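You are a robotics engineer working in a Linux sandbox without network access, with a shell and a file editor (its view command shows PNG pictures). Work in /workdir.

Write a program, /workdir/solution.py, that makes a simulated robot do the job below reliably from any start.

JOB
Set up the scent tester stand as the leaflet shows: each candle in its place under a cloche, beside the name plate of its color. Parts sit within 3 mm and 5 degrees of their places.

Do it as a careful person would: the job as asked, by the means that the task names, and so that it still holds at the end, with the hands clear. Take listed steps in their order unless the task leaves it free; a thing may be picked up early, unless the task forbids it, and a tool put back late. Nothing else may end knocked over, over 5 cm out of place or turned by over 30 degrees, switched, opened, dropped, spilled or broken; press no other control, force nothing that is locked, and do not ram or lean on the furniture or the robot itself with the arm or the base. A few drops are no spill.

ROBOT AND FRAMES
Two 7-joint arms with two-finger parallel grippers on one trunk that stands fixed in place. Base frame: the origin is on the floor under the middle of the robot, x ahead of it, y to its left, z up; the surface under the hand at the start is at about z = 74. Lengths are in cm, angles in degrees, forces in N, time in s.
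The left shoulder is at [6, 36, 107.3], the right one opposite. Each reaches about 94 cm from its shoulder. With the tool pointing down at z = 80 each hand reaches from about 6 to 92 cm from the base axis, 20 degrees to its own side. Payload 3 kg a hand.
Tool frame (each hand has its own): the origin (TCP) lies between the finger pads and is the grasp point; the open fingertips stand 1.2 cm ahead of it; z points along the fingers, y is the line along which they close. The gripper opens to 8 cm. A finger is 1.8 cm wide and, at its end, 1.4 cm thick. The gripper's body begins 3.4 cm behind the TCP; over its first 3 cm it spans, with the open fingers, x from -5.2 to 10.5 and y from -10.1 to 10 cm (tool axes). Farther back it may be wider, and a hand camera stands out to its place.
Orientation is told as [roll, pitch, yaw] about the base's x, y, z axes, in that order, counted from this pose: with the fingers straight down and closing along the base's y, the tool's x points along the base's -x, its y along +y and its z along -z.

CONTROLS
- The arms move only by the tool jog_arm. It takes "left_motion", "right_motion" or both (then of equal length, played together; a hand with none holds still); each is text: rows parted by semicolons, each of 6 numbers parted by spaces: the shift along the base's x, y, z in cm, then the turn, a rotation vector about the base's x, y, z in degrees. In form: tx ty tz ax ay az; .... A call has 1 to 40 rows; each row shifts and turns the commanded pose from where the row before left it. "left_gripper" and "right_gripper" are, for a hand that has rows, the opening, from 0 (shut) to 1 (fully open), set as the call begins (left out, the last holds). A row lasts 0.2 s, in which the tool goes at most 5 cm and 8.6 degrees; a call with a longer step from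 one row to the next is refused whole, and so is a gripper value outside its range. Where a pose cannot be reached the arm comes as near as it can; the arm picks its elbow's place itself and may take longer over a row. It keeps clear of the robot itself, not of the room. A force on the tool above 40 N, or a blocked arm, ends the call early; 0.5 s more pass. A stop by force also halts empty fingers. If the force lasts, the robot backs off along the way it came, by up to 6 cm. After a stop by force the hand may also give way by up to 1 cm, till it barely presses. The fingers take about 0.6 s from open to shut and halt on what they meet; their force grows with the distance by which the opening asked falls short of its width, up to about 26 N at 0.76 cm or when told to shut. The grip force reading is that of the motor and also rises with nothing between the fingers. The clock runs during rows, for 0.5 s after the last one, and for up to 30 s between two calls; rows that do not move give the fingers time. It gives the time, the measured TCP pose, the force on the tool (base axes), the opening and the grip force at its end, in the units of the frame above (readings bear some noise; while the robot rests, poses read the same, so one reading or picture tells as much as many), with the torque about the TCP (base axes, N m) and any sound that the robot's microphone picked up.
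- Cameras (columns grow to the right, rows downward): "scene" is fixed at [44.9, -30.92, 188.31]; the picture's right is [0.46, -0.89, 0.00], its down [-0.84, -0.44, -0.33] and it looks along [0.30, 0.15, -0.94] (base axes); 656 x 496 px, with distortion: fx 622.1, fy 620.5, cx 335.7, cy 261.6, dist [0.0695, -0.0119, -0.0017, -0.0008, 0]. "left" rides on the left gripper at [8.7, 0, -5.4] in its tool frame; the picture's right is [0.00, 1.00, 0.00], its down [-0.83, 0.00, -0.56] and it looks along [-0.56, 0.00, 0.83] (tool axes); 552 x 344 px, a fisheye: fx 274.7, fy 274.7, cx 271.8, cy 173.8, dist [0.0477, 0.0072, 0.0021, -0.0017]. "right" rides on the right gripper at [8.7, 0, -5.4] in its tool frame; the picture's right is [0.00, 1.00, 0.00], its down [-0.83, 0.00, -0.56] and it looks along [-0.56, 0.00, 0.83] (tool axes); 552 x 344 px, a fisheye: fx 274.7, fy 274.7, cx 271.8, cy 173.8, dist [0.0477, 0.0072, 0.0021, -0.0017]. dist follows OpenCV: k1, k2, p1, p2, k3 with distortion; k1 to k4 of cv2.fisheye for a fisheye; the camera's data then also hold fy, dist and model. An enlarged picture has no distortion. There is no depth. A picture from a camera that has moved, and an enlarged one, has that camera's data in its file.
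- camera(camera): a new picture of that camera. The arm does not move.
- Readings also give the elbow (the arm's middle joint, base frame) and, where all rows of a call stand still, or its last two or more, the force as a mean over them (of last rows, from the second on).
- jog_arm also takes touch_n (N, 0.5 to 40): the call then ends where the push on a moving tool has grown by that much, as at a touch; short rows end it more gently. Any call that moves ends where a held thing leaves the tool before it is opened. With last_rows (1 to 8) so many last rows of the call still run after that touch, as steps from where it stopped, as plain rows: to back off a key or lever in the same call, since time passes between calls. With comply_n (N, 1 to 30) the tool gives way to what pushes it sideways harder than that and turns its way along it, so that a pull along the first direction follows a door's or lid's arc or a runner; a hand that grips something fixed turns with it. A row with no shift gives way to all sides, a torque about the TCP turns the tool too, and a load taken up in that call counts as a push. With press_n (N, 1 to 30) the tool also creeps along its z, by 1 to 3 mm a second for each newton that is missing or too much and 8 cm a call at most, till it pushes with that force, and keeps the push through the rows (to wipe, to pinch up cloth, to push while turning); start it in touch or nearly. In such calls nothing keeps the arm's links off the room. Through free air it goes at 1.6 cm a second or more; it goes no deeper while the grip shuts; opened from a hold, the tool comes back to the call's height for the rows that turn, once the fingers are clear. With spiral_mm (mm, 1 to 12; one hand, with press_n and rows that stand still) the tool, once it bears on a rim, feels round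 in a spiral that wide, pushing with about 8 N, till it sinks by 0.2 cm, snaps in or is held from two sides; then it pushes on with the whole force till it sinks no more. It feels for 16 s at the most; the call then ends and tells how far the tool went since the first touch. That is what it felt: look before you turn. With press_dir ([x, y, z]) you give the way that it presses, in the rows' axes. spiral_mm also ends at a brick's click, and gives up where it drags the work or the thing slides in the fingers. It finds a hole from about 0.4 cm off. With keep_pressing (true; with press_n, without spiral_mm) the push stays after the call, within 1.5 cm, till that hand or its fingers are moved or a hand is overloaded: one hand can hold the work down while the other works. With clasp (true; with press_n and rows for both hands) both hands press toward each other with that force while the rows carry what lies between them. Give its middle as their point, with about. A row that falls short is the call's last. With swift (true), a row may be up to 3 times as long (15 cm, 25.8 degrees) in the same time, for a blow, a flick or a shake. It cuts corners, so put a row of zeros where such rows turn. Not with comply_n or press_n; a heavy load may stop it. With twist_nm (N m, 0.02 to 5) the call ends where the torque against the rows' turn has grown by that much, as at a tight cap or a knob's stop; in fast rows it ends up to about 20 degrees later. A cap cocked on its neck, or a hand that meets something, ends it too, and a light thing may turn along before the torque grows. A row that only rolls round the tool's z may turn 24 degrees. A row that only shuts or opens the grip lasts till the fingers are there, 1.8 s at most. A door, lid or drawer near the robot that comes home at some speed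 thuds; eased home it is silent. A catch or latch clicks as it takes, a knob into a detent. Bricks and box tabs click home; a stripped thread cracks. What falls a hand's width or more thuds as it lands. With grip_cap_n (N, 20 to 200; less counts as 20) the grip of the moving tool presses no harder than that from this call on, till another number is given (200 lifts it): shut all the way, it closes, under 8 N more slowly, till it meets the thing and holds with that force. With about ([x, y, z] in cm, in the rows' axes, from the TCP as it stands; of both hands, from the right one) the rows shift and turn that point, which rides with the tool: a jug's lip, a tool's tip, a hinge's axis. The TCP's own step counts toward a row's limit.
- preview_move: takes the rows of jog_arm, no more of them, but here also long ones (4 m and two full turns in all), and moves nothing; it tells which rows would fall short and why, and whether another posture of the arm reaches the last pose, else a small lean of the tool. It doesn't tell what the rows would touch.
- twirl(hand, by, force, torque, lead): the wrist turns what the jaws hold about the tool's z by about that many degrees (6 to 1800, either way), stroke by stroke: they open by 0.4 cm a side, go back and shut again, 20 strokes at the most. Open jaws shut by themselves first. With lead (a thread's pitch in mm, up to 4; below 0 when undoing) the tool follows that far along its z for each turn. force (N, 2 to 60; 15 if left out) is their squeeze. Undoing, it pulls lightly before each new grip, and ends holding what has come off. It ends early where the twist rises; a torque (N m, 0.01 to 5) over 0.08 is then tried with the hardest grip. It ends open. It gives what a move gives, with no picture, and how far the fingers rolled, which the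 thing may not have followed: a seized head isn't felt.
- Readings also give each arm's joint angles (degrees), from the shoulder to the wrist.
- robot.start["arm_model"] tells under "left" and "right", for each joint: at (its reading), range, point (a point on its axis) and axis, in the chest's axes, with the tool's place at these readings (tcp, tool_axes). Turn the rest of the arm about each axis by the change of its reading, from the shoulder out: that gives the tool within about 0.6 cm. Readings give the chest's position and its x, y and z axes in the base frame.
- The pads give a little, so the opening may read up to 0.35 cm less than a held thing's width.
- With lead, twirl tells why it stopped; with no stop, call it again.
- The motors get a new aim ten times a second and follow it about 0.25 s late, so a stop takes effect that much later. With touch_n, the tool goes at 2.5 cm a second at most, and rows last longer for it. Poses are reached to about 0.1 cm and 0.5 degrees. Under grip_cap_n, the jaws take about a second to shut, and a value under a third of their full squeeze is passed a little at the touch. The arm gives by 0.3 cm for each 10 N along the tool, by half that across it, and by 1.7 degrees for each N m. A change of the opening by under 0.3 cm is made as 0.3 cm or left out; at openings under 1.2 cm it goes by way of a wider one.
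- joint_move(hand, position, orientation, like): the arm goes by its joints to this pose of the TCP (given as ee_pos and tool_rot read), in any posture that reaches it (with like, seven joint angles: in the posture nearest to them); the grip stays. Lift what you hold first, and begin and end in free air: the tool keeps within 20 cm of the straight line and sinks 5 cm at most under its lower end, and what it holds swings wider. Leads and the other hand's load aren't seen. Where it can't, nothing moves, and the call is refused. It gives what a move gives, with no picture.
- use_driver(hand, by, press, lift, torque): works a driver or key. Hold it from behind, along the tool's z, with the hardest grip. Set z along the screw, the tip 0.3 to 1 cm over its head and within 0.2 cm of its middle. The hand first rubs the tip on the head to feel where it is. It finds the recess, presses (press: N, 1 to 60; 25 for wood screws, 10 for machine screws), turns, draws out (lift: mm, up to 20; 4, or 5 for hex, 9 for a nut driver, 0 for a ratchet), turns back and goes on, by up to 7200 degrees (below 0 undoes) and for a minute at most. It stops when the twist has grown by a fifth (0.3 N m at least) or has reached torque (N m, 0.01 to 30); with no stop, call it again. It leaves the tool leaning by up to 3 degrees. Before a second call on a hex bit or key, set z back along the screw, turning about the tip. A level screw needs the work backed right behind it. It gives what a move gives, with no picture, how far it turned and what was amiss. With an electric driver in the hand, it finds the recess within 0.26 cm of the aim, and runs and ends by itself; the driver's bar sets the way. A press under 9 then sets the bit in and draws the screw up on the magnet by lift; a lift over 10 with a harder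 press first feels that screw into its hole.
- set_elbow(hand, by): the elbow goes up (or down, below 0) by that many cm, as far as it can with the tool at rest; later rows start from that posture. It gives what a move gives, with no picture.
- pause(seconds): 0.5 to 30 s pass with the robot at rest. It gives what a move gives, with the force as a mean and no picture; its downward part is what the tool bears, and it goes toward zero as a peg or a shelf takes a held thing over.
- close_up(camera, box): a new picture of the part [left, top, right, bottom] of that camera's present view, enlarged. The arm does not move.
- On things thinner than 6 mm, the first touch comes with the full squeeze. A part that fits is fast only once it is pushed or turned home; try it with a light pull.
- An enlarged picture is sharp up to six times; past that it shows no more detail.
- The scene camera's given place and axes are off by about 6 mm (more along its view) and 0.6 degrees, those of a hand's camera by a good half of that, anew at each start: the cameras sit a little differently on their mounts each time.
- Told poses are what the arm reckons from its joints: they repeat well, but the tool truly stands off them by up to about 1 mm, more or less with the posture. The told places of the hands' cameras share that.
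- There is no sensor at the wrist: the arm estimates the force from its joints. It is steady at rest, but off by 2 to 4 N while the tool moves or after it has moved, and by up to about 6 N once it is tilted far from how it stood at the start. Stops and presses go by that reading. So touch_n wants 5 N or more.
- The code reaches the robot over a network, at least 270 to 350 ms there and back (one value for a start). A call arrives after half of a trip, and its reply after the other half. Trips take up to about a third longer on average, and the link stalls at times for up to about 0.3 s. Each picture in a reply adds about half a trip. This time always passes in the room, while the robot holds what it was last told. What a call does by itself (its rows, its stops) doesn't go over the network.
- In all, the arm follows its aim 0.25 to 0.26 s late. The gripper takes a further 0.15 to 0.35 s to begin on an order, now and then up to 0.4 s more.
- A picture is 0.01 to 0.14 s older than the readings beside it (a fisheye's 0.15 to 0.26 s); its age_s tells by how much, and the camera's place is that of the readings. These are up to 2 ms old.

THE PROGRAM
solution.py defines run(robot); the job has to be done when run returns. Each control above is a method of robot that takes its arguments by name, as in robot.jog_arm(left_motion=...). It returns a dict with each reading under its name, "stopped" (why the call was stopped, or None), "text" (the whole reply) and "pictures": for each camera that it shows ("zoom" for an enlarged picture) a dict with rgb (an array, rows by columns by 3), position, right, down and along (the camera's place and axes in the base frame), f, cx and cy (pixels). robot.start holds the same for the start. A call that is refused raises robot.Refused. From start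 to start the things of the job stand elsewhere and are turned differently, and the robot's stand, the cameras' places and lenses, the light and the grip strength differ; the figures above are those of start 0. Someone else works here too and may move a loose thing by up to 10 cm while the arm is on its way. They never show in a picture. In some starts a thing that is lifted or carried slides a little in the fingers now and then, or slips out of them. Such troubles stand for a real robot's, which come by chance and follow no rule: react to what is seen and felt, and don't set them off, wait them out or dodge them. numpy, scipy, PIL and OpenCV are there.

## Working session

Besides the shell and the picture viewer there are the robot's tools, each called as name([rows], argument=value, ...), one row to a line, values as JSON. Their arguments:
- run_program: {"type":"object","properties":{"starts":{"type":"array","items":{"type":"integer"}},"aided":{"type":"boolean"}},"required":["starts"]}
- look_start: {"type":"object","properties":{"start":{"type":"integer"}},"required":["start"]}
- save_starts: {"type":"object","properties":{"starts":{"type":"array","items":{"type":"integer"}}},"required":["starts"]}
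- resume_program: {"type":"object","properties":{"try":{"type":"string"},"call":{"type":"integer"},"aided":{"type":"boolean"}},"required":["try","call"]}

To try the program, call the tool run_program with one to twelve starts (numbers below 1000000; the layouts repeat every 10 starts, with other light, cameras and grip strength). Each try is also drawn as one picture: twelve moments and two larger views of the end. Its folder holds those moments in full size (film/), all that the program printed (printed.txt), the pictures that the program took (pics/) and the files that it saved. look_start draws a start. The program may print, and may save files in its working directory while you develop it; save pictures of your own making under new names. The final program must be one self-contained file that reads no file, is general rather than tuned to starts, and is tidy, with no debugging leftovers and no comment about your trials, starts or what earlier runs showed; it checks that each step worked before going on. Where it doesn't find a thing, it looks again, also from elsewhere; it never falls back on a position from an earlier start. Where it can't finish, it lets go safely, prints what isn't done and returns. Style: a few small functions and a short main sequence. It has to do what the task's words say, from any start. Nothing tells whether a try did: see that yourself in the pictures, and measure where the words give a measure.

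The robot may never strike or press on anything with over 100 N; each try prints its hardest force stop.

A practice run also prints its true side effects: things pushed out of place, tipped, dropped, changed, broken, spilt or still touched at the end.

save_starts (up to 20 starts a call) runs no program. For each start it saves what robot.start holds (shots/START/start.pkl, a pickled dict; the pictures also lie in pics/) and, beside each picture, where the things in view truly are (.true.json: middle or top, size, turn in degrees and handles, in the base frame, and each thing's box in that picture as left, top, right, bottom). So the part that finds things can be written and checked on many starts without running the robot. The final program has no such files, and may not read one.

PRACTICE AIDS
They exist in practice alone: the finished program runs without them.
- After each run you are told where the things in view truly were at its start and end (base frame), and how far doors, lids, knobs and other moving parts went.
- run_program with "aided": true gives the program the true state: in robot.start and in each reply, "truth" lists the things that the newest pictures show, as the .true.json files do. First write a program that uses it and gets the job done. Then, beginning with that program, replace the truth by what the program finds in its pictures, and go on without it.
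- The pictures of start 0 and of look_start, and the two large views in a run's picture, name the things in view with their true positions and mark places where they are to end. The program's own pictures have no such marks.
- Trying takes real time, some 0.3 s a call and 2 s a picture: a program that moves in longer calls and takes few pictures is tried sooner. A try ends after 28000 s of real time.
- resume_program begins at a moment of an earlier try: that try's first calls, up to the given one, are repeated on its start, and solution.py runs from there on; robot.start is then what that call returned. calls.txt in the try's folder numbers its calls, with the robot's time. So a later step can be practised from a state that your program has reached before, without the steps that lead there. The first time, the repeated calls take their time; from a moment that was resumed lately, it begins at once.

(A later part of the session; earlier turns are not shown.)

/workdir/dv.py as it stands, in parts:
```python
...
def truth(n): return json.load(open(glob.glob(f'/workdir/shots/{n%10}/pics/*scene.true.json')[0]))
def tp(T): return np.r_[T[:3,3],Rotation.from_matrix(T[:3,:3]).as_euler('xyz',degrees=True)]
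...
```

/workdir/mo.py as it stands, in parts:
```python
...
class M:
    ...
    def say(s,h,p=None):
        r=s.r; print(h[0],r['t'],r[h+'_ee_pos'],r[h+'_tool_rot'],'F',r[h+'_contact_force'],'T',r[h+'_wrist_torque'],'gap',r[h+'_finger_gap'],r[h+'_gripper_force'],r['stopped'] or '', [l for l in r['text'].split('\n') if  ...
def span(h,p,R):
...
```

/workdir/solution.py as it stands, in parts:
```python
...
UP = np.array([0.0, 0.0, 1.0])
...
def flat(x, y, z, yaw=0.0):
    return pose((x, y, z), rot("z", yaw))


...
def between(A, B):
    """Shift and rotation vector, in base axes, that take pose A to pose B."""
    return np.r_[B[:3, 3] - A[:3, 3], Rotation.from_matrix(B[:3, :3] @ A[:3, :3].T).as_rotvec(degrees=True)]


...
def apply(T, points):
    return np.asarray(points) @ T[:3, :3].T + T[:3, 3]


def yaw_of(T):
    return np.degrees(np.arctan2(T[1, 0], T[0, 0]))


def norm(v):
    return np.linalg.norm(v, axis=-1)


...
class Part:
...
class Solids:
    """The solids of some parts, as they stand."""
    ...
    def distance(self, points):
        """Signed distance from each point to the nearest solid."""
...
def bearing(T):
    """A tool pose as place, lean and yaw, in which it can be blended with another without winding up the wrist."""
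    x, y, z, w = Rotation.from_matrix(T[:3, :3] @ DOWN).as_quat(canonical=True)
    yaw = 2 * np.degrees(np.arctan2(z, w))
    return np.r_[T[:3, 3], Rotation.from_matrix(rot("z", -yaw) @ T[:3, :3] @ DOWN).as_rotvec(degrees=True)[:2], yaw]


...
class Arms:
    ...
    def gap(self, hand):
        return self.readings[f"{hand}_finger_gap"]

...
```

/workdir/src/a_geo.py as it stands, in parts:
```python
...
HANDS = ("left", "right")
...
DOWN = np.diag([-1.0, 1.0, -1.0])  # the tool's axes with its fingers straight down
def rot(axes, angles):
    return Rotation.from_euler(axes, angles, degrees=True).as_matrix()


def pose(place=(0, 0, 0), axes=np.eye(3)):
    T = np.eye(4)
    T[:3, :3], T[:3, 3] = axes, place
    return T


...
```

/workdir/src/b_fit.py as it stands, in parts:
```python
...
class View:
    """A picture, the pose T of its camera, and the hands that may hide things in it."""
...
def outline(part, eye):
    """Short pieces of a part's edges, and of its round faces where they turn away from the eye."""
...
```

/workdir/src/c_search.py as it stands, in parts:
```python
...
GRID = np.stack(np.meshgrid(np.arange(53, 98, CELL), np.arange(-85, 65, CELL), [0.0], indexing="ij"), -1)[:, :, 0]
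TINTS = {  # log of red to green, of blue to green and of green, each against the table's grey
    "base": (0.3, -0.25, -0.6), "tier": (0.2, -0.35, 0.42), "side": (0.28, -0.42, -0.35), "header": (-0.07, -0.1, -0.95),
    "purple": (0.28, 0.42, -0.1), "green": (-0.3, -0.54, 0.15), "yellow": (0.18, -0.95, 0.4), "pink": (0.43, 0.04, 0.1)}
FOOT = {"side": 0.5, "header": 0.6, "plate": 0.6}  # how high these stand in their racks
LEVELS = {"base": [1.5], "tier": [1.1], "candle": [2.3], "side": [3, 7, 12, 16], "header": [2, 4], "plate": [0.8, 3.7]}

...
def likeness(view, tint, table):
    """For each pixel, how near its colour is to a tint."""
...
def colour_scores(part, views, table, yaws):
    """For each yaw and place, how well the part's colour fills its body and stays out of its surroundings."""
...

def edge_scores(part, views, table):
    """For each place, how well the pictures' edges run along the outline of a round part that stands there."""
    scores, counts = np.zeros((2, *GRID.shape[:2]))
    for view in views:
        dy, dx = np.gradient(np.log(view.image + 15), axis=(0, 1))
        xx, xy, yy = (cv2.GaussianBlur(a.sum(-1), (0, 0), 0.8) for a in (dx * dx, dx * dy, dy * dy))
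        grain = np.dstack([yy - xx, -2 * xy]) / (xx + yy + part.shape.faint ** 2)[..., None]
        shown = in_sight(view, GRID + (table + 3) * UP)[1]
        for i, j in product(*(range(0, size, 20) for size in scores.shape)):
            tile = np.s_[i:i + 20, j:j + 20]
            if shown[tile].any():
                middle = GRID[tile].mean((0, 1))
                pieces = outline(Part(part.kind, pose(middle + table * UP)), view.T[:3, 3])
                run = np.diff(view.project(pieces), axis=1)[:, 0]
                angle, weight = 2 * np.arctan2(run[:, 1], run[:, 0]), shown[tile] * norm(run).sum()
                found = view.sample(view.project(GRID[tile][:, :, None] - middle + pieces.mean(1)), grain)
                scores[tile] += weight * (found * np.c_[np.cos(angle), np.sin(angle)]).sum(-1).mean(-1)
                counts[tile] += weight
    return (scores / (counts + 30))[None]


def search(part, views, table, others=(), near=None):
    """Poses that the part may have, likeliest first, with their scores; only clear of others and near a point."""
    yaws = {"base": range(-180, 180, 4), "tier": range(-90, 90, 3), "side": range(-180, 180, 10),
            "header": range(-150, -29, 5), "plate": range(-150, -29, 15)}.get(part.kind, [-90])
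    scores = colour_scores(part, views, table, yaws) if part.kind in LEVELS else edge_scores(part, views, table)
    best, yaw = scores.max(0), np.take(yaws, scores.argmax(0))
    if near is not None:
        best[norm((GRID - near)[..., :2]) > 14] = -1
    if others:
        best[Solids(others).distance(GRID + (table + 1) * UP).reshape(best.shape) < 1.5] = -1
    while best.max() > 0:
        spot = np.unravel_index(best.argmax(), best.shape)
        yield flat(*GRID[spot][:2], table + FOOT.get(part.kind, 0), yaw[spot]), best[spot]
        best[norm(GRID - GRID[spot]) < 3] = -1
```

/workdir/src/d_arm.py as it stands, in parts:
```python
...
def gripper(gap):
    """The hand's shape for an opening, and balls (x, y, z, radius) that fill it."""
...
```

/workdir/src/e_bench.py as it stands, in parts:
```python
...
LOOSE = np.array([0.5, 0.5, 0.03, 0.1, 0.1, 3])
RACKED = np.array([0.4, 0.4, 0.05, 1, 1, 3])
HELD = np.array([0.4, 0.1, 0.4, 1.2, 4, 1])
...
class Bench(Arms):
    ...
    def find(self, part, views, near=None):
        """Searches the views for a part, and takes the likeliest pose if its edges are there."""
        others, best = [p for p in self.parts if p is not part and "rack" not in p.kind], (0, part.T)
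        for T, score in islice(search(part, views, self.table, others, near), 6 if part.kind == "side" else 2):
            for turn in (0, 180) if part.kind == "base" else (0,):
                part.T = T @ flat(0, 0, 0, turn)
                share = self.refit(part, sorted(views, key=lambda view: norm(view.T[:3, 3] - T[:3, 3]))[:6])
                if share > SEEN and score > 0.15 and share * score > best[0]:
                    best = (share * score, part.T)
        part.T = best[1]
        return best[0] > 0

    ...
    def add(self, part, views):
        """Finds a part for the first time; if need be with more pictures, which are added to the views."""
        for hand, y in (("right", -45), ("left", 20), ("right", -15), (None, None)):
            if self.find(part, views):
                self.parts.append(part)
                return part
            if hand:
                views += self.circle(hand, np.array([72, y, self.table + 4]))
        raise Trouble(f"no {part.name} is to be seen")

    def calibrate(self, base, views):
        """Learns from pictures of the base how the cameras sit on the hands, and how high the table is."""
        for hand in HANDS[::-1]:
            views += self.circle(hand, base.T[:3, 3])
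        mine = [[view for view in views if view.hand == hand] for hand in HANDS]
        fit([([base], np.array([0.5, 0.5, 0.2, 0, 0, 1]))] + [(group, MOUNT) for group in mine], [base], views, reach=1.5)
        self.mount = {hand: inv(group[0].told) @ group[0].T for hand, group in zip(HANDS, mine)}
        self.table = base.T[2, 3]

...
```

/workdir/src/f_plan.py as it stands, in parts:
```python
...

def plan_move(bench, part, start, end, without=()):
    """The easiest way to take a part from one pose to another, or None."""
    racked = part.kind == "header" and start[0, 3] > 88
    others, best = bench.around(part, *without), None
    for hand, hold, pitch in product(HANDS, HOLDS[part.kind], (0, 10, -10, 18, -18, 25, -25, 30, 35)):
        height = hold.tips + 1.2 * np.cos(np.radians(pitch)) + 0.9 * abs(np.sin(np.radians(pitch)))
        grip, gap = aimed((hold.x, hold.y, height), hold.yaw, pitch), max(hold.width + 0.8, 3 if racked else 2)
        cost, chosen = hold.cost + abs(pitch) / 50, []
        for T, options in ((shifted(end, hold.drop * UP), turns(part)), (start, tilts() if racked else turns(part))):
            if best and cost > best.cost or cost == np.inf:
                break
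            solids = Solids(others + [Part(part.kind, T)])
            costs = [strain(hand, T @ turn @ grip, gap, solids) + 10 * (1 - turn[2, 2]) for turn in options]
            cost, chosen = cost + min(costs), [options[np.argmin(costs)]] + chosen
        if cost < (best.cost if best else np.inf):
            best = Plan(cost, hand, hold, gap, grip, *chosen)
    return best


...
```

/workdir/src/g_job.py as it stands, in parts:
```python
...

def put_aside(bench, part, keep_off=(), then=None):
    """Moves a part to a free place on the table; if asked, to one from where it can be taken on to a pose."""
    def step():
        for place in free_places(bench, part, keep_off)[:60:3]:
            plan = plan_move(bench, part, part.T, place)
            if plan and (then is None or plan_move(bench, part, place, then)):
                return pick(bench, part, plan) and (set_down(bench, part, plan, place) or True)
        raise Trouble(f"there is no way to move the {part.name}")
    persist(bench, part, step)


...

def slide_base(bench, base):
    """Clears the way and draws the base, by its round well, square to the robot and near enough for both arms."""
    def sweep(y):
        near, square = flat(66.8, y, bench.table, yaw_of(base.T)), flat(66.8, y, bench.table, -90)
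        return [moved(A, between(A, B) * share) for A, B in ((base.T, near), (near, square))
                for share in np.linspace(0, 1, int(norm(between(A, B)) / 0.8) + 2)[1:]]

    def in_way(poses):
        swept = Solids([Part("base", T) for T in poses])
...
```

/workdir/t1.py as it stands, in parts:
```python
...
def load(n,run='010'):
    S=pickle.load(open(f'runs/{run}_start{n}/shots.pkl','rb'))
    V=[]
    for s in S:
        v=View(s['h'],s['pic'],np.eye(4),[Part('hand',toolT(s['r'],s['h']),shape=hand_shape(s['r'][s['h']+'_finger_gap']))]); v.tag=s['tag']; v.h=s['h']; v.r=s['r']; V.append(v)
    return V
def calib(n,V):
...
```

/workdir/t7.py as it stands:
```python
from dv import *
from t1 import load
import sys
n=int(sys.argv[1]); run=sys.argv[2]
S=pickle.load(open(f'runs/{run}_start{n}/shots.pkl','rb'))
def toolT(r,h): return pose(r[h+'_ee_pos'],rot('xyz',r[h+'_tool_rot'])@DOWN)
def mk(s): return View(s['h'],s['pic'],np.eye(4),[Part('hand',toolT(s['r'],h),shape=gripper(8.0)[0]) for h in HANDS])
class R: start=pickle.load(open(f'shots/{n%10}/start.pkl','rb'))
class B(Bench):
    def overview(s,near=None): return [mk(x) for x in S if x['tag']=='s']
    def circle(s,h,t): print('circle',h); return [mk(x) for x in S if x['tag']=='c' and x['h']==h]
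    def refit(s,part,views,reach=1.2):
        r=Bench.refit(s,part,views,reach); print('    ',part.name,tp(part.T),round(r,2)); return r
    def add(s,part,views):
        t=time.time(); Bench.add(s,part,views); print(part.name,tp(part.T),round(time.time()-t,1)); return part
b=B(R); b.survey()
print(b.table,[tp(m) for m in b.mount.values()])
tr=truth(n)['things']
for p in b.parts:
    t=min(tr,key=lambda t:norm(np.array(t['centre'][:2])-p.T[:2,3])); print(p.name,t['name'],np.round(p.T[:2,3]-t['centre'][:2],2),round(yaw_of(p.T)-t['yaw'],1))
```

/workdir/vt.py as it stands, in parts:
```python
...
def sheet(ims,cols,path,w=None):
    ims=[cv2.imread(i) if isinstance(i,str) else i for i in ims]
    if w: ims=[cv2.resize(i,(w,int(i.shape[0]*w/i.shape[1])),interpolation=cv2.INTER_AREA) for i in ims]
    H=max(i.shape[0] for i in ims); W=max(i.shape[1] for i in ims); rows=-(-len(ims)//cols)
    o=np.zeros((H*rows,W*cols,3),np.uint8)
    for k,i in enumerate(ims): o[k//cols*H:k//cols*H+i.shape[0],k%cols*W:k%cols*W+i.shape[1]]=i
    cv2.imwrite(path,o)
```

```bash
cd /workdir; python - <<'EOF'
import re
s=open('src/c_search.py').read()
old=s[s.index('def search('):]
new='''@lru_cache(1)
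def score_map(kind, colour, views, table):
    """For each place, the best score of a kind of part and the yaw that gives it."""
    part = Part(kind, colour=colour)
    yaws = range(-180, 180, 4) if kind == "base" else range(-90, 90, 3) if kind == "tier" else [-90]
    yaws = range(-150, -29, 6) if kind in FOOT else yaws
    scores = colour_scores(part, views, table, yaws) if kind in LEVELS else edge_scores(part, views, table)
    return scores.max(0), np.take(yaws, scores.argmax(0))


def search(part, views, table, others=(), near=None):
    """Poses that the part may have, likeliest first, with their scores; only clear of others and near a point."""
    best, yaw = map(np.copy, score_map(part.kind, part.colour, tuple(views), table))
    if near is not None:
        best[norm((GRID - near)[..., :2]) > 14] = -1
    if others:
        best[Solids(others).distance(GRID + (table + 1) * UP).reshape(best.shape) < 1.5] = -1
    while best.max() > 0:
        spot = np.unravel_index(best.argmax(), best.shape)
        yield flat(*GRID[spot][:2], table + FOOT.get(part.kind, 0), yaw[spot]), best[spot]
        best[norm(GRID - GRID[spot]) < 3] = -1
'''
open('src/c_search.py','w').write(s.replace(old,new))
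s=open('src/e_bench.py').read()
s=s.replace('RACKED = np.array([0.4, 0.4, 0.05, 1, 1, 3])','RACKED = np.array([0.4, 0.4, 0.05, 0.3, 0.3, 3])')
s=s.replace(', 6 if part.kind == "side" else 2):',', 2):')
open('src/e_bench.py','w').write(s)
EOF
cat > devlog.py <<'EOF'


# ======================= DEV ONLY
import pickle as _pk, time as _tm, base64 as _b64, traceback as _tb
np.set_printoptions(precision=2, suppress=True, linewidth=200)
class _D: n = 0; truth = []; ck = []; fits = []; depth = 0; step = 0; bench = None
def _tp(T): return np.r_[T[:3, 3], Rotation.from_matrix(T[:3, :3]).as_euler('xyz', degrees=True)]
class _Robot:
    def __init__(s, r): s.r = r; s.start = r.start; s.Refused = r.Refused
    def __getattr__(s, k):
        def f(**a):
            out = getattr(s.r, k)(**a); _D.n += 1
            for p in out.get('pictures', {}).values(): p['call'] = _D.n
            if out.get('truth'): _D.truth = out['truth']
            if out.get('stopped'):
                h = 'left' if 'left_motion' in a else 'right'
                print(f'   #{_D.n} STOP', str(out['stopped'])[:90], out[h + '_ee_pos'], out[h + '_contact_force'])
            return out
        return f
def _vs_truth(part):
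    things = _D.truth['things'] if isinstance(_D.truth, dict) else _D.truth
    key = {'side': 'stepped', 'header': 'header'}.get(part.kind, part.kind)
    ts = [t for t in things if key in t['name'] and (not part.colour or part.colour in t['name'])]
    if not ts: return ''
    c = apply(part.T, [0, 0, ts[0]['size'][2] / 2]); t = min(ts, key=lambda t: norm(c - t['centre']))
    if norm(c - t['centre']) > 15: return ''
    return f" dT={c - t['centre']} dyaw={0 if part.round else (yaw_of(part.T) - t['yaw'] + 90) % 180 - 90:.1f} tilt={t['tilt']}"
def _lite(p): return (p.kind, p.colour, p.T.copy(), p.shape.solids if p.kind == 'hand' else None)
_fit = fit
def fit(freedoms, parts, views, others=(), reach=1.0):
    rec = dict(n=_D.n, parts=[_lite(p) for p in parts], others=[_lite(p) for p in others], reach=reach,
               views=[(v.hand, {k: x for k, x in v.lens.items() if k != 'rgb'}, v.T.copy(), [_lite(p) for p in v.screens]) for v in views],
               freedoms=[([('p', parts.index(t)) if t in parts else ('v', views.index(t)) for t in f[0] if t in parts or t in views], *[np.array(x) for x in f[1:]]) for f in freedoms])
    out = _fit(freedoms, parts, views, others, reach)
    rec.update(after=[p.T.copy() for p in parts], vafter=[v.T.copy() for v in views], share=[out[p] for p in parts]); _D.fits.append(rec)
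    return out
def _wrap(owner, name, after=None, before=None):
    f = getattr(owner, name) if owner else globals()[name]
    def g(*a, **k):
        c = before(*a, **k) if before else None
        r = f(*a, **k)
        if after: after(r, c, *a, **k)
        return r
    setattr(owner, name, g) if owner else globals().__setitem__(name, g)
def _log_measure(r, T0, b, part, hand, *a, **k):
    print(f'  #{_D.n} f{len(_D.fits) - 1} measure {part.name} at {_tp(part.T)} moved {between(T0, part.T)} sh', ' '.join(f'{v:.2f}' for v in r.values()), f'gap {b.gap(hand)}' + _vs_truth(part))
def _log_refit(r, T0, b, part, views, *a, **k):
    if len(views) < 3: print(f'  #{_D.n} f{len(_D.fits) - 1} refit {part.name} at {_tp(part.T)} moved {between(T0, part.T)[[0, 1, 5]]} sh {r:.2f}' + _vs_truth(part))
    else: _D.last = getattr(_D, 'last', []) + [round(r, 2)]
def _log_add(r, c, b, part, views):
    print(f'add {part.name} {_tp(part.T)} {_D.last} nv={len(views)}' + _vs_truth(part)); _D.last = []
def _log_plan(r, t0, b, part, start, end, *a, **k):
    print(f'plan {part.name} ->{end[:3, 3]}', r and f'{r.hand} cost {r.cost:.2f} {tuple(round(float(x), 2) for x in r.hold)} tool0 {bearing(start @ r.start @ r.grip)} tool1 {bearing(end @ r.end @ r.grip)}', f'{_tm.process_time() - t0:.1f}s')
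def _log_error(r, c, part, goal):
    if _D.verbose: print(f'      err {r:.2f} {between(goal, part.T)}')
_D.verbose = True
_wrap(Bench, 'measure', _log_measure, lambda b, part, *a, **k: part.T.copy())
_wrap(Bench, 'refit', _log_refit, lambda b, part, *a, **k: part.T.copy())
_wrap(Bench, 'add', _log_add)
_wrap(Bench, 'calibrate', lambda r, c, b, *a: print('table', round(b.table, 2), [_tp(m) for m in b.mount.values()]))
_wrap(None, 'plan_move', _log_plan, lambda *a, **k: _tm.process_time())
_wrap(None, 'error', _log_error)
def _save():
    _pk.dump(dict(ck=_D.ck, fits=_D.fits), open('dev.pkl', 'wb'))
def _state(b): return dict(parts=[_lite(p)[:3] for p in b.parts], stand=[b.parts.index(p) for p in b.stand], mount=dict(b.mount), table=b.table, n=_D.n)
def _top(owner, name):
    f = getattr(owner, name) if owner else globals()[name]
    def g(b, *a, **k):
        if _D.depth: return f(b, *a, **k)
        i = _D.step; _D.step += 1
        if _RESUME and i < len(_RESUME):
            if i == 0:
                s = _RESUME[-1]; b.parts = [Part(kd, T, c) for kd, c, T in s['parts']]; b.stand = [b.parts[0]]; b.mount = s['mount']; b.table = s['table']; _D.n = s['n']
            b.stand[:] = [b.parts[j] for j in _RESUME[i]['stand']]; _D.ck.append(_RESUME[i])
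            return b.stand[-1]
        if i >= _STOP: raise SystemExit
        _D.depth += 1
        print(f'=== step {i} {name} {a[0].name if a else ""} call {_D.n} t={b.readings["t"]:.0f} cpu={_tm.process_time():.0f}')
        try: r = f(b, *a, **k)
        finally: _D.depth -= 1
        _D.ck.append(_state(b))
        return r
    setattr(owner, name, g) if owner else globals().__setitem__(name, g)
for _o, _n in ((Bench, 'survey'), (None, 'slide_base'), (None, 'put_aside'), (None, 'install')): _top(_o, _n)
_run = run
def run(robot):
    try: _run(_Robot(robot))
    except SystemExit: pass
    except Exception: print(_tb.format_exc()[-1200:])
    finally: _save(); print('checkpoints', [c['n'] for c in _D.ck], f'cpu={_tm.process_time():.0f}')
EOF
cat > build.py <<'EOF'
"""build.py [final] | [stop=N] [resume=RUNDIR:STEP]  (STEP = number of steps done)"""
import sys,glob,pickle,base64
a=dict(x.split('=') for x in sys.argv[1:] if '=' in x)
s=''.join(open(f).read() for f in sorted(glob.glob('/workdir/src/*.py')))
if 'final' not in sys.argv:
    s+=open('/workdir/devlog.py').read()+f"_STOP={a.get('stop',999)}\n"
    if 'resume' in a:
        r,k=a['resume'].split(':'); d=glob.glob(f'/workdir/runs/{r}*')[0]; ck=pickle.load(open(d+'/dev.pkl','rb'))['ck'][:int(k)]
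        s+=f"_RESUME=_pk.loads(_b64.b64decode({base64.b64encode(pickle.dumps(ck))!r}))\n"; print(d,'call',ck[-1]['n'])
    else: s+="_RESUME=None\n"
    if 'extra' in a: s+=open(a['extra']).read()
open('/workdir/solution.py','w').write(s); compile(s,'s','exec')
EOF
python build.py stop=1; time python t7.py 28 012 | tail -24
```

```text
purple candle [ 73.081   8.439  73.798  -0.074  -0.019 -90.274] 3.3
     pink candle [ 59.046   1.201  73.877  -0.036  -0.002 -89.907] 0.56
     pink candle [ 84.262   7.489  73.85    0.043  -0.008 -90.114] 0.34
pink candle [ 59.046   1.201  73.877  -0.036  -0.002 -89.907] 3.3
     yellow candle [ 72.481  -0.098  73.797   0.03    0.067 -91.093] 0.62
     yellow candle [ 79.623   7.345  73.83   -0.001   0.019 -89.986] 0.31
yellow candle [ 72.481  -0.098  73.797   0.03    0.067 -91.093] 3.4
     header [ 91.029 -18.982  74.405  -0.31   -0.023 -90.172] 0.51
     header [ 90.935 -22.478  74.461  -0.205  -0.097 -90.294] 0.41
header [ 91.029 -18.982  74.405  -0.31   -0.023 -90.172] 6.2
     side [ 75.391 -60.753  74.355   0.01    0.164 -89.982] 0.52
     side [ 80.735 -83.19   74.297  -0.145  -0.064 -90.457] 0.15
side [ 75.391 -60.753  74.355   0.01    0.164 -89.982] 11.3
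     side [ 80.735 -83.19   74.297  -0.145  -0.064 -90.457] 0.15
     side [  74.901  -59.16    74.332   -0.095   -0.14  -103.72 ] 0.23
circle right
     side [ 80.856 -83.234  74.318  -0.117   0.098 -90.514] 0.17
     side [ 77.836 -84.227  74.316  -0.029  -0.307 -89.816] 0.12
circle left
     side [ 80.856 -83.234  74.318  -0.117   0.098 -90.514] 0.17
     side [  75.607  -58.615   74.348   -0.103    0.138 -105.887] 0.25
circle right
     side [ 80.856 -83.234  74.318  -0.117   0.098 -90.514] 0.17
     side [ 77.836 -84.227  74.316  -0.029  -0.307 -89.816] 0.12Traceback (most recent call last):
  File "/workdir/t7.py", line 16, in <module>
    b=B(R); b.survey()
            ~~~~~~~~^^
  File "/workdir/src/e_bench.py", line 130, in survey
    racked = [self.add(Part(kind, colour=colour), views).T for colour in colours]
              ~~~~~~~~^^^^^^^^^^^^^^^^^^^^^^^^^^^^^^^^^^
  File "/workdir/t7.py", line 15, in add
    t=time.time(); Bench.add(s,part,views); print(part.name,tp(part.T),round(time.time()-t,1)); return part
                   ~~~~~~~~~^^^^^^^^^^^^^^
  File "/workdir/src/e_bench.py", line 111, in add
    raise Trouble(f"no {part.name} is to be seen")
dv.Trouble: no side is to be seen

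real	1m27.721s
user	1m26.594s
sys	0m5.947s
```

```bash
cd /workdir; cat > t8.py <<'EOF'
from dv import *
S=pickle.load(open(f'runs/012_start28/shots.pkl','rb'))
def toolT(r,h): return pose(r[h+'_ee_pos'],rot('xyz',r[h+'_tool_rot'])@DOWN)
M={'left':pose([-0.059,0.075,-0.11],rot('xyz',[0.107,0.669,0.016])),'right':pose([0.064,0.2,0.55],rot('xyz',[-0.291,0.298,-0.218]))}
def mk(s): return View(s['h'],s['pic'],M[s['h']],[Part('hand',toolT(s['r'],h),shape=gripper(8.0)[0]) for h in HANDS])
V=[mk(x) for x in S if x['tag'] in 'sc']
p=Part('side')
for T,s in islice(search(p,V,73.85),6): print(tp(T),s)
R=[v for v in V[:8] if v.hand=='right']
ims=[]
for v in R[1:]:
    ims.append(np.clip(v.lens['rgb'][:,:,::-1]*1.5,0,255).astype(np.uint8))
for v in R[1:]:
    ims.append(cv2.cvtColor((likeness(v,TINTS['side'],73.85)*255).astype(np.uint8),cv2.COLOR_GRAY2BGR))
vt.sheet(ims,3,'tmp/a.png')
EOF
python t8.py
```

```text
[ 75.4  -60.6   74.35   0.     0.   -90.  ] 0.26791120012388153
[ 80.2  -84.6   74.35   0.     0.   -90.  ] 0.24644736345869447
[ 77.   -84.6   74.35   0.     0.   -90.  ] 0.209471376415597
[ 54.6  -84.6   74.35   0.     0.   -90.  ] 0.19792175766705583
[  91.8   -75.     74.35    0.      0.   -132.  ] 0.1840999400734426
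[ 73.8  -84.6   74.35   0.     0.   -90.  ] 0.1826864435853215
```

View /workdir/tmp/a.png

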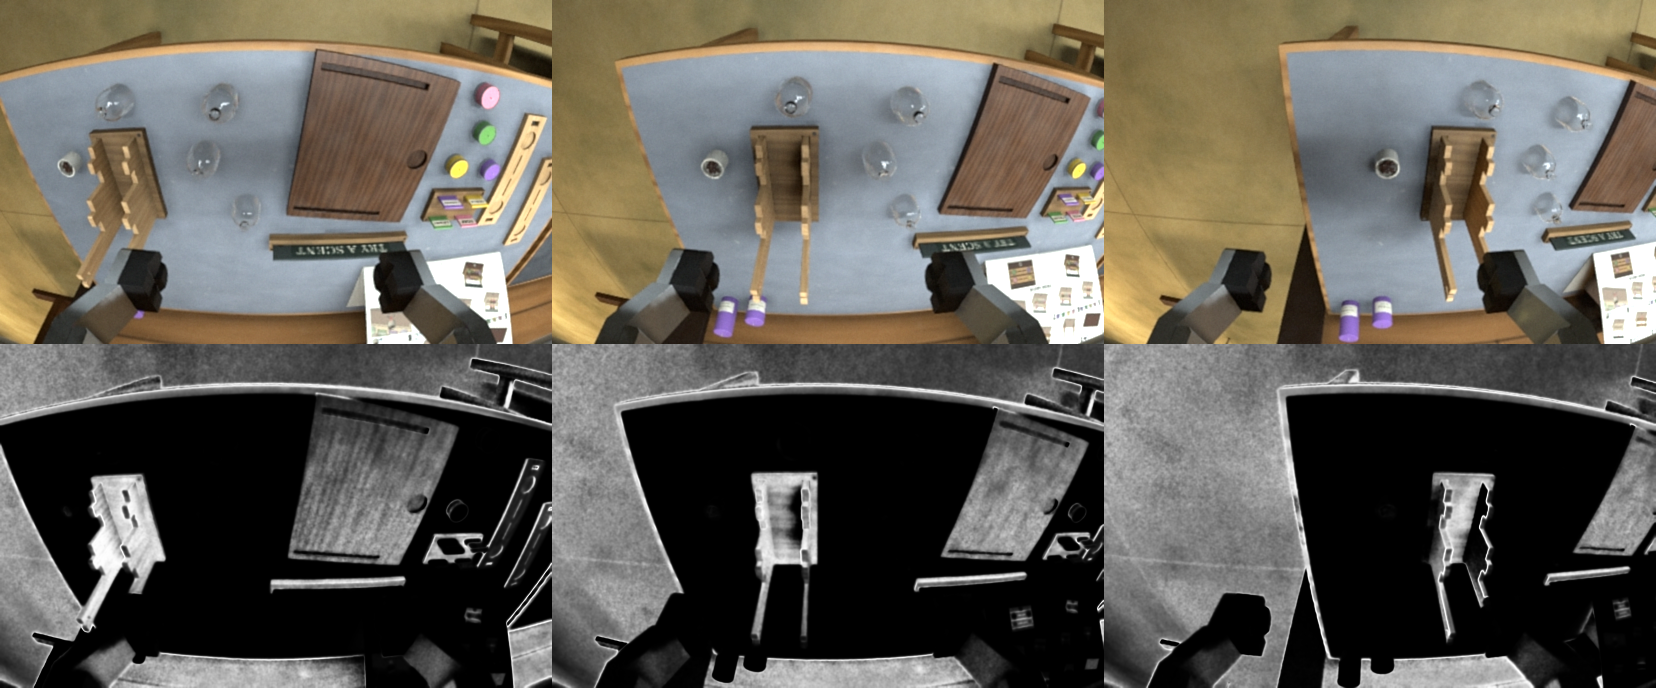

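```bash
cd /workdir; python - <<'EOF'
s=open('src/c_search.py').read()
s=s.replace('''def edge_scores(part, views, table):
    """For each place, how well the pictures' edges run along the outline of a round part that stands there."""''','''def edge_scores(part, views, table, yaw):
    """For each place, how well the pictures' edges run along the outline of a part that stands there."""''')
s=s.replace("pieces = outline(Part(part.kind, pose(middle + table * UP)), view.T[:3, 3])","pieces = outline(Part(part.kind, flat(*middle[:2], table + FOOT.get(part.kind, 0), yaw)), view.T[:3, 3])")
s=s.replace("return (scores / (counts + 30))[None]","return scores / (counts + 30)")
open('src/c_search.py','w').write(s)
EOF
cat > t8.py <<'EOF'
from dv import *
from t1 import load,calib
for n,run in ((28,'012'),(12,'010'),(14,'010'),(18,'010')):
    V=[v for v in load(n,run) if v.tag in('s','c')]; b=calib(n,V); V=[v for v in V if v.tag=='s']
    print([t['centre'] for t in truth(n)['things'] if 'side' in t['name']])
    t0=time.time(); E=edge_scores(Part('side'),V,b.T[2,3],-90); print(time.time()-t0)
    for k in range(5):
        s=np.unravel_index(E.argmax(),E.shape); print(GRID[s],E[s]); E[norm(GRID-GRID[s])<3]=-1
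EOF
python t8.py | grep -v '^   '
```

```text
28 [70.2, -17.6, 74.8] 174.0 [ 70.321 -17.556  73.859   0.027  -0.031 173.859] 0.7129555227315364 0.351301908493042
[[75.4, -54.3, 83.5], [75.4, -60.7, 83.5]]
4.450854063034058
[ 75.4 -54.2   0. ] 0.40975356874600094
[ 75.4 -60.6   0. ] 0.36918375273707743
[71. 45.  0.] 0.2504031057102423
[67.4 45.4  0. ] 0.2214656907855413
[77.  49.8  0. ] 0.21973760318535365
12 [75.5, -9.4, 74.8] -85.0 [ 75.458  -9.37   73.967  -0.094   0.005 -85.403] 0.6695826833893163 0.2628960609436035
[[75.4, -44.3, 83.5], [75.4, -50.7, 83.5]]
2.16876482963562
[ 75.4 -50.6   0. ] 0.3962066950211675
[ 75.4 -44.2   0. ] 0.3306830435809934
[ 78.6 -51.    0. ] 0.27560147032262183
[97.8 37.8  0. ] 0.21900367830052034
[79. 55.  0.] 0.21348277666953938
14 [74.7, -14.0, 74.8] -90.0 [ 74.57  -14.053  73.84   -0.073  -0.017 -90.034] 0.7044175259121728 0.2945518493652344
[[75.4, -49.3, 83.5], [75.4, -55.7, 83.5]]
2.1578876972198486
[ 75.  -55.8   0. ] 0.4234728890021528
[ 75.  -49.4   0. ] 0.4200606852592609
[ 79.8 -55.4   0. ] 0.27449311399053344
[93.  50.6  0. ] 0.26807527140159904
[88.6 50.2  0. ] 0.25428617187388486
18 [70.2, -17.6, 74.8] 174.0 [ 70.294 -17.603  73.826   0.061  -0.033 173.84 ] 0.7025782099179089 0.28382205963134766
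[[75.4, -54.3, 83.5], [75.4, -60.7, 83.5]]
2.1811025142669678
[ 75.4 -60.6   0. ] 0.4957768366281573
[ 75.4 -54.2   0. ] 0.40710149797106615
[ 80.2 -61.    0. ] 0.33265758514019483
[ 72.2 -60.6   0. ] 0.3028944898471295
[ 80.6 -53.8   0. ] 0.2917378420086916
```

```bash
cd /workdir; python - <<'EOF'
s=open('src/c_search.py').read()
old=s[s.index('    part = Part(kind, colour=colour)\n    yaws'):s.index('    return scores.max(0)')]
new='''    part, yaws = Part(kind, colour=colour), YAWS.get(kind, [-90])
    if kind in LEVELS:
        scores = colour_scores(part, views, table, yaws)
    else:
        scores = np.array([edge_scores(part, views, table, yaw) for yaw in yaws])
'''
s=s.replace(old,new)
s=s.replace('''"tier": (0.2, -0.35, 0.42), "side": (0.28, -0.42, -0.35), "header"''','''"tier": (0.2, -0.35, 0.42), "header"''')
s=s.replace('''"candle": [2.3], "side": [3, 7, 12, 16], "header": [2, 4], "plate": [0.8, 3.7]}''','''"candle": [2.3], "header": [2, 4], "plate": [0.8, 3.7]}
YAWS = {"base": range(-180, 180, 4), "tier": range(-90, 90, 3), "side": (-96, -90, -84),
        "header": range(-108, -71, 6), "plate": range(-120, -59, 15)}''')
open('src/c_search.py','w').write(s)
s=open('src/e_bench.py').read()
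s=s.replace('''            racked = [self.add(Part(kind, colour=colour), views).T for colour in colours]
            self.parts.append(Part(f"{kind} rack", flat(*np.mean(racked, 0)[:2, 3], self.table, yaw_of(sum(racked)))))
''','''            racked = [self.add(Part(kind, colour=colour), views) for colour in colours]
            middle = np.mean([part.T for part in racked], 0)
            self.parts.append(Part(f"{kind} rack", flat(*middle[:2, 3], self.table, yaw_of(middle))))
''')
open('src/e_bench.py','w').write(s)
EOF
python build.py stop=1; time python t7.py 28 012 | tail -22
```

```text
base walnut stand base [0.12 0.05] -0.2
tier tester tier [0.02 0.09] -0.2
tier tester tier [0.08 0.15] 179.5
green candle green tester candle [0.05 0.09] 24.8
purple candle purple tester candle [0.08 0.14] 88.7
pink candle pink tester candle [0.05 0.2 ] 14.1
yellow candle yellow tester candle [0.18 0.1 ] 3.9
header header board [0.13 0.02] -0.2
header rack header board [0.13 0.02] -0.2
side stepped side [-0.02 -0.08] 0.1
side stepped side [-0.02 -0.03] 0.0
side rack stepped side [-0.02  3.14] 0.1
green plate green name plate [-0.09 -0.17] -0.3
purple plate purple name plate [0.26 0.21] -1.0
pink plate yellow name plate [5.41 0.13] 0.6
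yellow plate yellow name plate [0.26 0.22] -0.1
plate rack green name plate [-2.44  3.4 ] -0.2
cup stepped side [-3.07 -8.43] -0.1
cloche glass cloche [ 9.08 -3.48] -96.9
cloche glass cloche [ 0.05 -0.06] -97.2
cloche glass cloche [ 0.16 -0.14] -2.5
cloche glass cloche [ 0.15 -0.05] -206.6
real	1m35.017s
user	1m36.187s
sys	0m5.006s
```

run_program(starts=[100,101,102,103,104,105,106,107,108,109], aided=true)

```text
start 100: the program ran to its end; ended at 85 s after 35 calls; force stops 0; side effects: none; picture: runs/013_start100/film.png
truly, at the start (base frame, cm): walnut stand base middle [71.8, -13.9, 74.8], turned -93.0 degrees; stepped side middle [75.4, -49.3, 83.5], turned -90.0 degrees; stepped side middle [75.4, -55.7, 83.5], turned -90.0 degrees; tester tier middle [78.2, 20.3, 74.6], turned -4.0 degrees; tester tier middle [82.9, 33.9, 74.6], turned 175.0 degrees; header board middle [90.9, -14.0, 76.9], turned -90.0 degrees; purple tester candle middle [75.0, 9.0, 75.2], turned -95.0 degrees; glass cloche middle [62.0, -33.4, 77.2], turned -96.0 degrees; purple name plate middle [79.3, 5.5, 76.6], turned -90.0 degrees; green tester candle middle [61.3, 12.2, 75.2], turned -40.0 degrees; glass cloche middle [58.4, -42.0, 77.2], turned -83.0 degrees; green name plate middle [84.5, 5.5, 76.6], turned -90.0 degrees; yellow tester candle middle [66.7, 4.9, 75.2], turned 14.0 degrees; glass cloche middle [80.8, -37.5, 77.2], turned -81.0 degrees; yellow name plate middle [79.3, 12.1, 76.6], turned -90.0 degrees; pink tester candle middle [60.7, 4.5, 75.2], turned 89.0 degrees
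truly, at the end (base frame, cm): walnut stand base middle [71.8, -13.9, 74.8], turned -93.0 degrees; stepped side middle [75.4, -49.3, 83.5], turned -90.0 degrees; stepped side middle [75.4, -55.7, 83.5], turned -90.0 degrees; tester tier middle [78.2, 20.3, 74.6], turned -4.0 degrees; tester tier middle [82.9, 33.9, 74.6], turned 175.0 degrees; header board middle [90.9, -14.0, 76.9], turned -90.0 degrees; purple tester candle middle [75.0, 9.0, 75.2], turned -95.0 degrees; glass cloche middle [62.0, -33.4, 77.2], turned -96.0 degrees; purple name plate middle [79.3, 5.5, 76.6], turned -90.0 degrees; green tester candle middle [61.3, 12.2, 75.2], turned -40.0 degrees; glass cloche middle [58.4, -42.0, 77.2], turned -83.0 degrees; green name plate middle [84.5, 5.5, 76.6], turned -90.0 degrees; yellow tester candle middle [66.7, 4.9, 75.2], turned 14.0 degrees; glass cloche middle [80.8, -37.5, 77.2], turned -81.0 degrees; yellow name plate middle [79.3, 12.1, 76.6], turned -90.0 degrees; pink tester candle middle [60.7, 4.5, 75.2], turned 89.0 degrees
8,  0.01]), array([ 0.37,  0.12, -0.45,  0.07,  0.08, -0.18])]
add tier [78.2  20.3  73.81  0.11  0.01 -4.56] [np.float64(0.71), np.float64(0.75)] nv=16 dT=[-0.    0.   -0.19] dyaw=-0.6 tilt=0
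add tier [82.95 33.86 73.81 -0.    0.07 -5.2 ] [np.float64(0.71), np.float64(0.45)] nv=16 dT=[ 0.05 -0.04 -0.19] dyaw=-0.2 tilt=0
add green candle [ 61.31  12.09  73.79   0.02   0.03 -89.93] [np.float64(0.54), np.float64(0.29)] nv=16 dT=[ 0.01 -0.11 -0.21] dyaw=0.0 tilt=0
add purple candle [ 75.13   8.91  73.79   0.01   0.05 -90.23] [np.float64(0.53), np.float64(0.28)] nv=16 dT=[ 0.13 -0.09 -0.21] dyaw=0.0 tilt=0
add pink candle [ 60.66   4.49  73.81  -0.01   0.04 -90.  ] [np.float64(0.54), np.float64(0.29)] nv=16 dT=[-0.04 -0.01 -0.19] dyaw=0.0 tilt=0
add yellow candle [ 66.71   4.89  73.79   0.01   0.08 -90.27] [np.float64(0.57), np.float64(0.31)] nv=16 dT=[ 0.01 -0.01 -0.21] dyaw=0.0 tilt=0
add header [ 90.51 -13.85  74.4    0.7    0.   -89.99] [np.float64(0.49), np.float64(0.4)] nv=16 dT=[-0.42  0.15 -0.2 ] dyaw=0.0 tilt=0
add side [ 75.35 -49.28  74.3   -0.15   0.34 -90.14] [np.float64(0.49), np.float64(0.44)] nv=16 dT=[-0.02 -0.03 -0.2 ] dyaw=-0.1 tilt=0
add side [ 75.42 -55.75  74.28   0.03  -0.15 -89.99] [np.float64(0.45), np.float64(0.24)] nv=16 dT=[ 0.02 -0.02 -0.22] dyaw=0.0 tilt=0
add green plate [ 84.29   5.25  74.39  -0.1   -0.21 -90.69] [np.float64(0.47), np.float64(0.3)] nv=16 dT=[-0.2  -0.24 -0.21] dyaw=-0.7 tilt=0
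add purple plate [ 79.54   5.68  74.34   0.5    0.15 -89.8 ] [np.float64(0.53), np.float64(0.36)] nv=16 dT=[ 0.22  0.17 -0.26] dyaw=0.2 tilt=0
add pink plate [ 84.7   12.23  74.39   0.35   0.22 -90.57] [np.float64(0.4), np.float64(0.24)] nv=16
add yellow plate [ 79.57  12.41  74.38  -0.02  -0.01 -90.79] [np.float64(0.45), np.float64(0.25)] nv=16 dT=[ 0.28  0.31 -0.22] dyaw=-0.8 tilt=0
add cup [ 88.15 -40.38  73.83  -0.    -0.01 -89.62] [np.float64(0.49), np.float64(0.23)] nv=16
add cloche [ 71.65 -33.37  73.77   0.07   0.04 -89.3 ] [np.float64(0.41), np.float64(0.48)] nv=16 dT=[ 9.65  0.03 -0.18] dyaw=0.0 tilt=0
add cloche [ 62.04 -33.49  73.8    0.03  -0.   -90.97] [np.float64(0.41), np.float64(0.5)] nv=16 dT=[ 0.04 -0.09 -0.15] dyaw=0.0 tilt=0
add cloche [ 58.46 -42.01  73.79   0.05  -0.   -89.96] [np.float64(0.41), np.float64(0.42)] nv=16 dT=[ 0.06 -0.01 -0.16] dyaw=0.0 tilt=0
add cloche [ 80.94 -37.66  73.77  -0.07   0.   -90.79] [np.float64(0.42), np.float64(0.21)] nv=16 dT=[ 0.15 -0.16 -0.18] dyaw=0.0 tilt=0
checkpoints [35] cpu=104

start 101: the program ran to its end; ended at 87 s after 35 calls; force stops 0; side effects: none; picture: runs/013_start101/film.png
truly, at the start (base frame, cm): walnut stand base middle [75.7, -10.0, 74.8], turned -89.0 degrees; stepped side middle [75.4, -44.3, 83.5], turned -90.0 degrees; stepped side middle [75.4, -50.7, 83.5], turned -90.0 degrees; tester tier middle [72.4, 25.2, 74.6], turned 2.0 degrees; tester tier middle [81.9, 43.3, 74.6], turned 32.0 degrees; header board middle [90.9, -9.0, 76.9], turned -90.0 degrees; purple tester candle middle [74.9, 17.1, 75.2], turned -79.0 degrees; glass cloche middle [59.2, -27.6, 77.2], turned 176.0 degrees; purple name plate middle [79.3, 10.5, 76.6], turned -90.0 degrees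; green tester candle middle [69.0, 17.4, 75.2], turned -178.0 degrees; glass cloche middle [62.8, -35.5, 77.2], turned -49.0 degrees; green name plate middle [84.5, 10.5, 76.6], turned -90.0 degrees; yellow tester candle middle [71.1, 8.6, 75.2], turned -44.0 degrees; glass cloche middle [85.9, -30.6, 77.2], turned -108.0 degrees; yellow name plate middle [79.3, 17.1, 76.6], turned -90.0 degrees; pink tester candle middle [60.1, 7.6, 75.2], turned 98.0 degrees
truly, at the end (base frame, cm): walnut stand base middle [75.7, -10.0, 74.8], turned -89.0 degrees; stepped side middle [75.4, -44.3, 83.5], turned -90.0 degrees; stepped side middle [75.4, -50.7, 83.5], turned -90.0 degrees; tester tier middle [72.4, 25.2, 74.6], turned 2.0 degrees; tester tier middle [81.9, 43.3, 74.6], turned 32.0 degrees; header board middle [90.9, -9.0, 76.9], turned -90.0 degrees; purple tester candle middle [74.9, 17.1, 75.2], turned -79.0 degrees; glass cloche middle [59.2, -27.6, 77.2], turned 176.0 degrees; purple name plate middle [79.3, 10.5, 76.6], turned -90.0 degrees; green tester candle middle [69.0, 17.4, 75.2], turned -178.0 degrees; glass cloche middle [62.8, -35.5, 77.2], turned -49.0 degrees; green name plate middle [84.5, 10.5, 76.6], turned -90.0 degrees; yellow tester candle middle [71.1, 8.6, 75.2], turned -44.0 degrees; glass cloche middle [85.9, -30.6, 77.2], turned -108.0 degrees; yellow name plate middle [79.3, 17.1, 76.6], turned -90.0 degrees; pink tester candle middle [60.1, 7.6, 75.2], turned 98.0 degrees
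,  0.33]), array([ 0.1 ,  0.3 ,  0.47, -0.27,  0.02,  0.31])]
add tier [72.38 25.21 73.82  0.07 -0.04  1.85] [np.float64(0.8), np.float64(0.76)] nv=16 dT=[-0.02  0.01 -0.18] dyaw=-0.1 tilt=0
add tier [81.9  43.29 73.8  -0.    0.01 32.46] [np.float64(0.76), np.float64(0.47)] nv=16 dT=[-0.   -0.01 -0.2 ] dyaw=0.5 tilt=0
add green candle [ 68.96  17.42  73.78   0.02   0.03 -89.95] [np.float64(0.56), np.float64(0.24)] nv=16 dT=[-0.04  0.02 -0.22] dyaw=0.0 tilt=0
add purple candle [ 74.92  17.15  73.77   0.01   0.02 -90.08] [np.float64(0.53), np.float64(0.29)] nv=16 dT=[ 0.02  0.05 -0.23] dyaw=0.0 tilt=0
add pink candle [ 60.13   7.73  73.77  -0.04  -0.   -90.16] [np.float64(0.55), np.float64(0.29)] nv=16 dT=[ 0.03  0.13 -0.23] dyaw=0.0 tilt=0
add yellow candle [ 71.15   8.57  73.78  -0.     0.07 -90.62] [np.float64(0.59), np.float64(0.25)] nv=16 dT=[ 0.05 -0.03 -0.22] dyaw=0.0 tilt=0
add header [ 90.47  -8.97  74.39   0.01  -0.19 -90.2 ] [np.float64(0.56), np.float64(0.49)] nv=16 dT=[-0.43  0.04 -0.21] dyaw=-0.2 tilt=0
add side [ 75.29 -44.33  74.32  -0.21   0.1  -89.84] [np.float64(0.51), np.float64(0.51)] nv=16 dT=[-0.08 -0.04 -0.18] dyaw=0.2 tilt=0
add side [ 75.39 -50.76  74.3    0.06   0.04 -89.77] [np.float64(0.52), np.float64(0.31)] nv=16 dT=[-0.02 -0.06 -0.2 ] dyaw=0.2 tilt=0
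add green plate [ 84.26  10.28  74.37  -0.09  -0.04 -89.7 ] [np.float64(0.48), np.float64(0.26)] nv=16 dT=[-0.24 -0.22 -0.23] dyaw=0.3 tilt=0
add purple plate [ 79.42  10.6   74.35   0.33   0.02 -90.07] [np.float64(0.51), np.float64(0.25)] nv=16 dT=[ 0.11  0.1  -0.25] dyaw=-0.1 tilt=0
add pink plate [ 84.64  17.22  74.4    0.17   0.15 -90.73] [np.float64(0.45), np.float64(0.26)] nv=16
add yellow plate [ 79.16  17.    74.35   0.2   -0.03 -91.28] [np.float64(0.47), np.float64(0.32)] nv=16 dT=[-0.15 -0.1  -0.25] dyaw=-1.3 tilt=0
add cup [ 59.74  -5.55  73.85  -0.02   0.03 -89.33] [np.float64(0.63), np.float64(0.27)] nv=16
add cloche [ 59.11 -27.66  73.78   0.02  -0.02 -89.99] [np.float64(0.52), np.float64(0.47)] nv=16 dT=[-0.09 -0.06 -0.17] dyaw=0.0 tilt=0
add cloche [ 86.07 -30.79  73.79  -0.04   0.05 -90.49] [np.float64(0.47), np.float64(0.47)] nv=16 dT=[ 0.17 -0.19 -0.16] dyaw=0.0 tilt=0
add cloche [ 62.83 -35.57  73.8    0.03   0.1  -91.  ] [np.float64(0.47), np.float64(0.49)] nv=16 dT=[ 0.02 -0.08 -0.15] dyaw=0.0 tilt=0
add cloche [ 71.35 -38.82  73.8   -0.02   0.03 -89.86] [np.float64(0.49), np.float64(0.3)] nv=16 dT=[ 8.55 -3.32 -0.15] dyaw=0.0 tilt=0
checkpoints [35] cpu=103

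start 102: the program ran to its end; ended at 85 s after 35 calls; force stops 0; side effects: none; picture: runs/013_start102/film.png
truly, at the start (base frame, cm): walnut stand base middle [75.5, -9.4, 74.8], turned -85.0 degrees; stepped side middle [75.4, -44.3, 83.5], turned -90.0 degrees; stepped side middle [75.4, -50.7, 83.5], turned -90.0 degrees; tester tier middle [76.5, 25.4, 74.6], turned 3.0 degrees; tester tier middle [75.3, 40.9, 74.6], turned 29.0 degrees; header board middle [90.9, -9.0, 76.9], turned -90.0 degrees; purple tester candle middle [73.4, 15.4, 75.2], turned -103.0 degrees; glass cloche middle [59.0, -25.2, 77.2], turned 2.0 degrees; purple name plate middle [79.3, 10.5, 76.6], turned -90.0 degrees; green tester candle middle [62.7, 14.9, 75.2], turned -103.0 degrees; glass cloche middle [61.7, -37.4, 77.2], turned 156.0 degrees; green name plate middle [84.5, 10.5, 76.6], turned -90.0 degrees; yellow tester candle middle [72.1, 9.4, 75.2], turned 7.0 degrees; glass cloche middle [86.5, -28.9, 77.2], turned -87.0 degrees; yellow name plate middle [79.3, 17.1, 76.6], turned -90.0 degrees; pink tester candle middle [56.5, 7.8, 75.2], turned 91.0 degrees
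truly, at the end (base frame, cm): walnut stand base middle [75.5, -9.4, 74.8], turned -85.0 degrees; stepped side middle [75.4, -44.3, 83.5], turned -90.0 degrees; stepped side middle [75.4, -50.7, 83.5], turned -90.0 degrees; tester tier middle [76.5, 25.4, 74.6], turned 3.0 degrees; tester tier middle [75.3, 40.9, 74.6], turned 29.0 degrees; header board middle [90.9, -9.0, 76.9], turned -90.0 degrees; purple tester candle middle [73.4, 15.4, 75.2], turned -103.0 degrees; glass cloche middle [59.0, -25.2, 77.2], turned 2.0 degrees; purple name plate middle [79.3, 10.5, 76.6], turned -90.0 degrees; green tester candle middle [62.7, 14.9, 75.2], turned -103.0 degrees; glass cloche middle [61.7, -37.4, 77.2], turned 156.0 degrees; green name plate middle [84.5, 10.5, 76.6], turned -90.0 degrees; yellow tester candle middle [72.1, 9.4, 75.2], turned 7.0 degrees; glass cloche middle [86.5, -28.9, 77.2], turned -87.0 degrees; yellow name plate middle [79.3, 17.1, 76.6], turned -90.0 degrees; pink tester candle middle [56.5, 7.8, 75.2], turned 91.0 degrees
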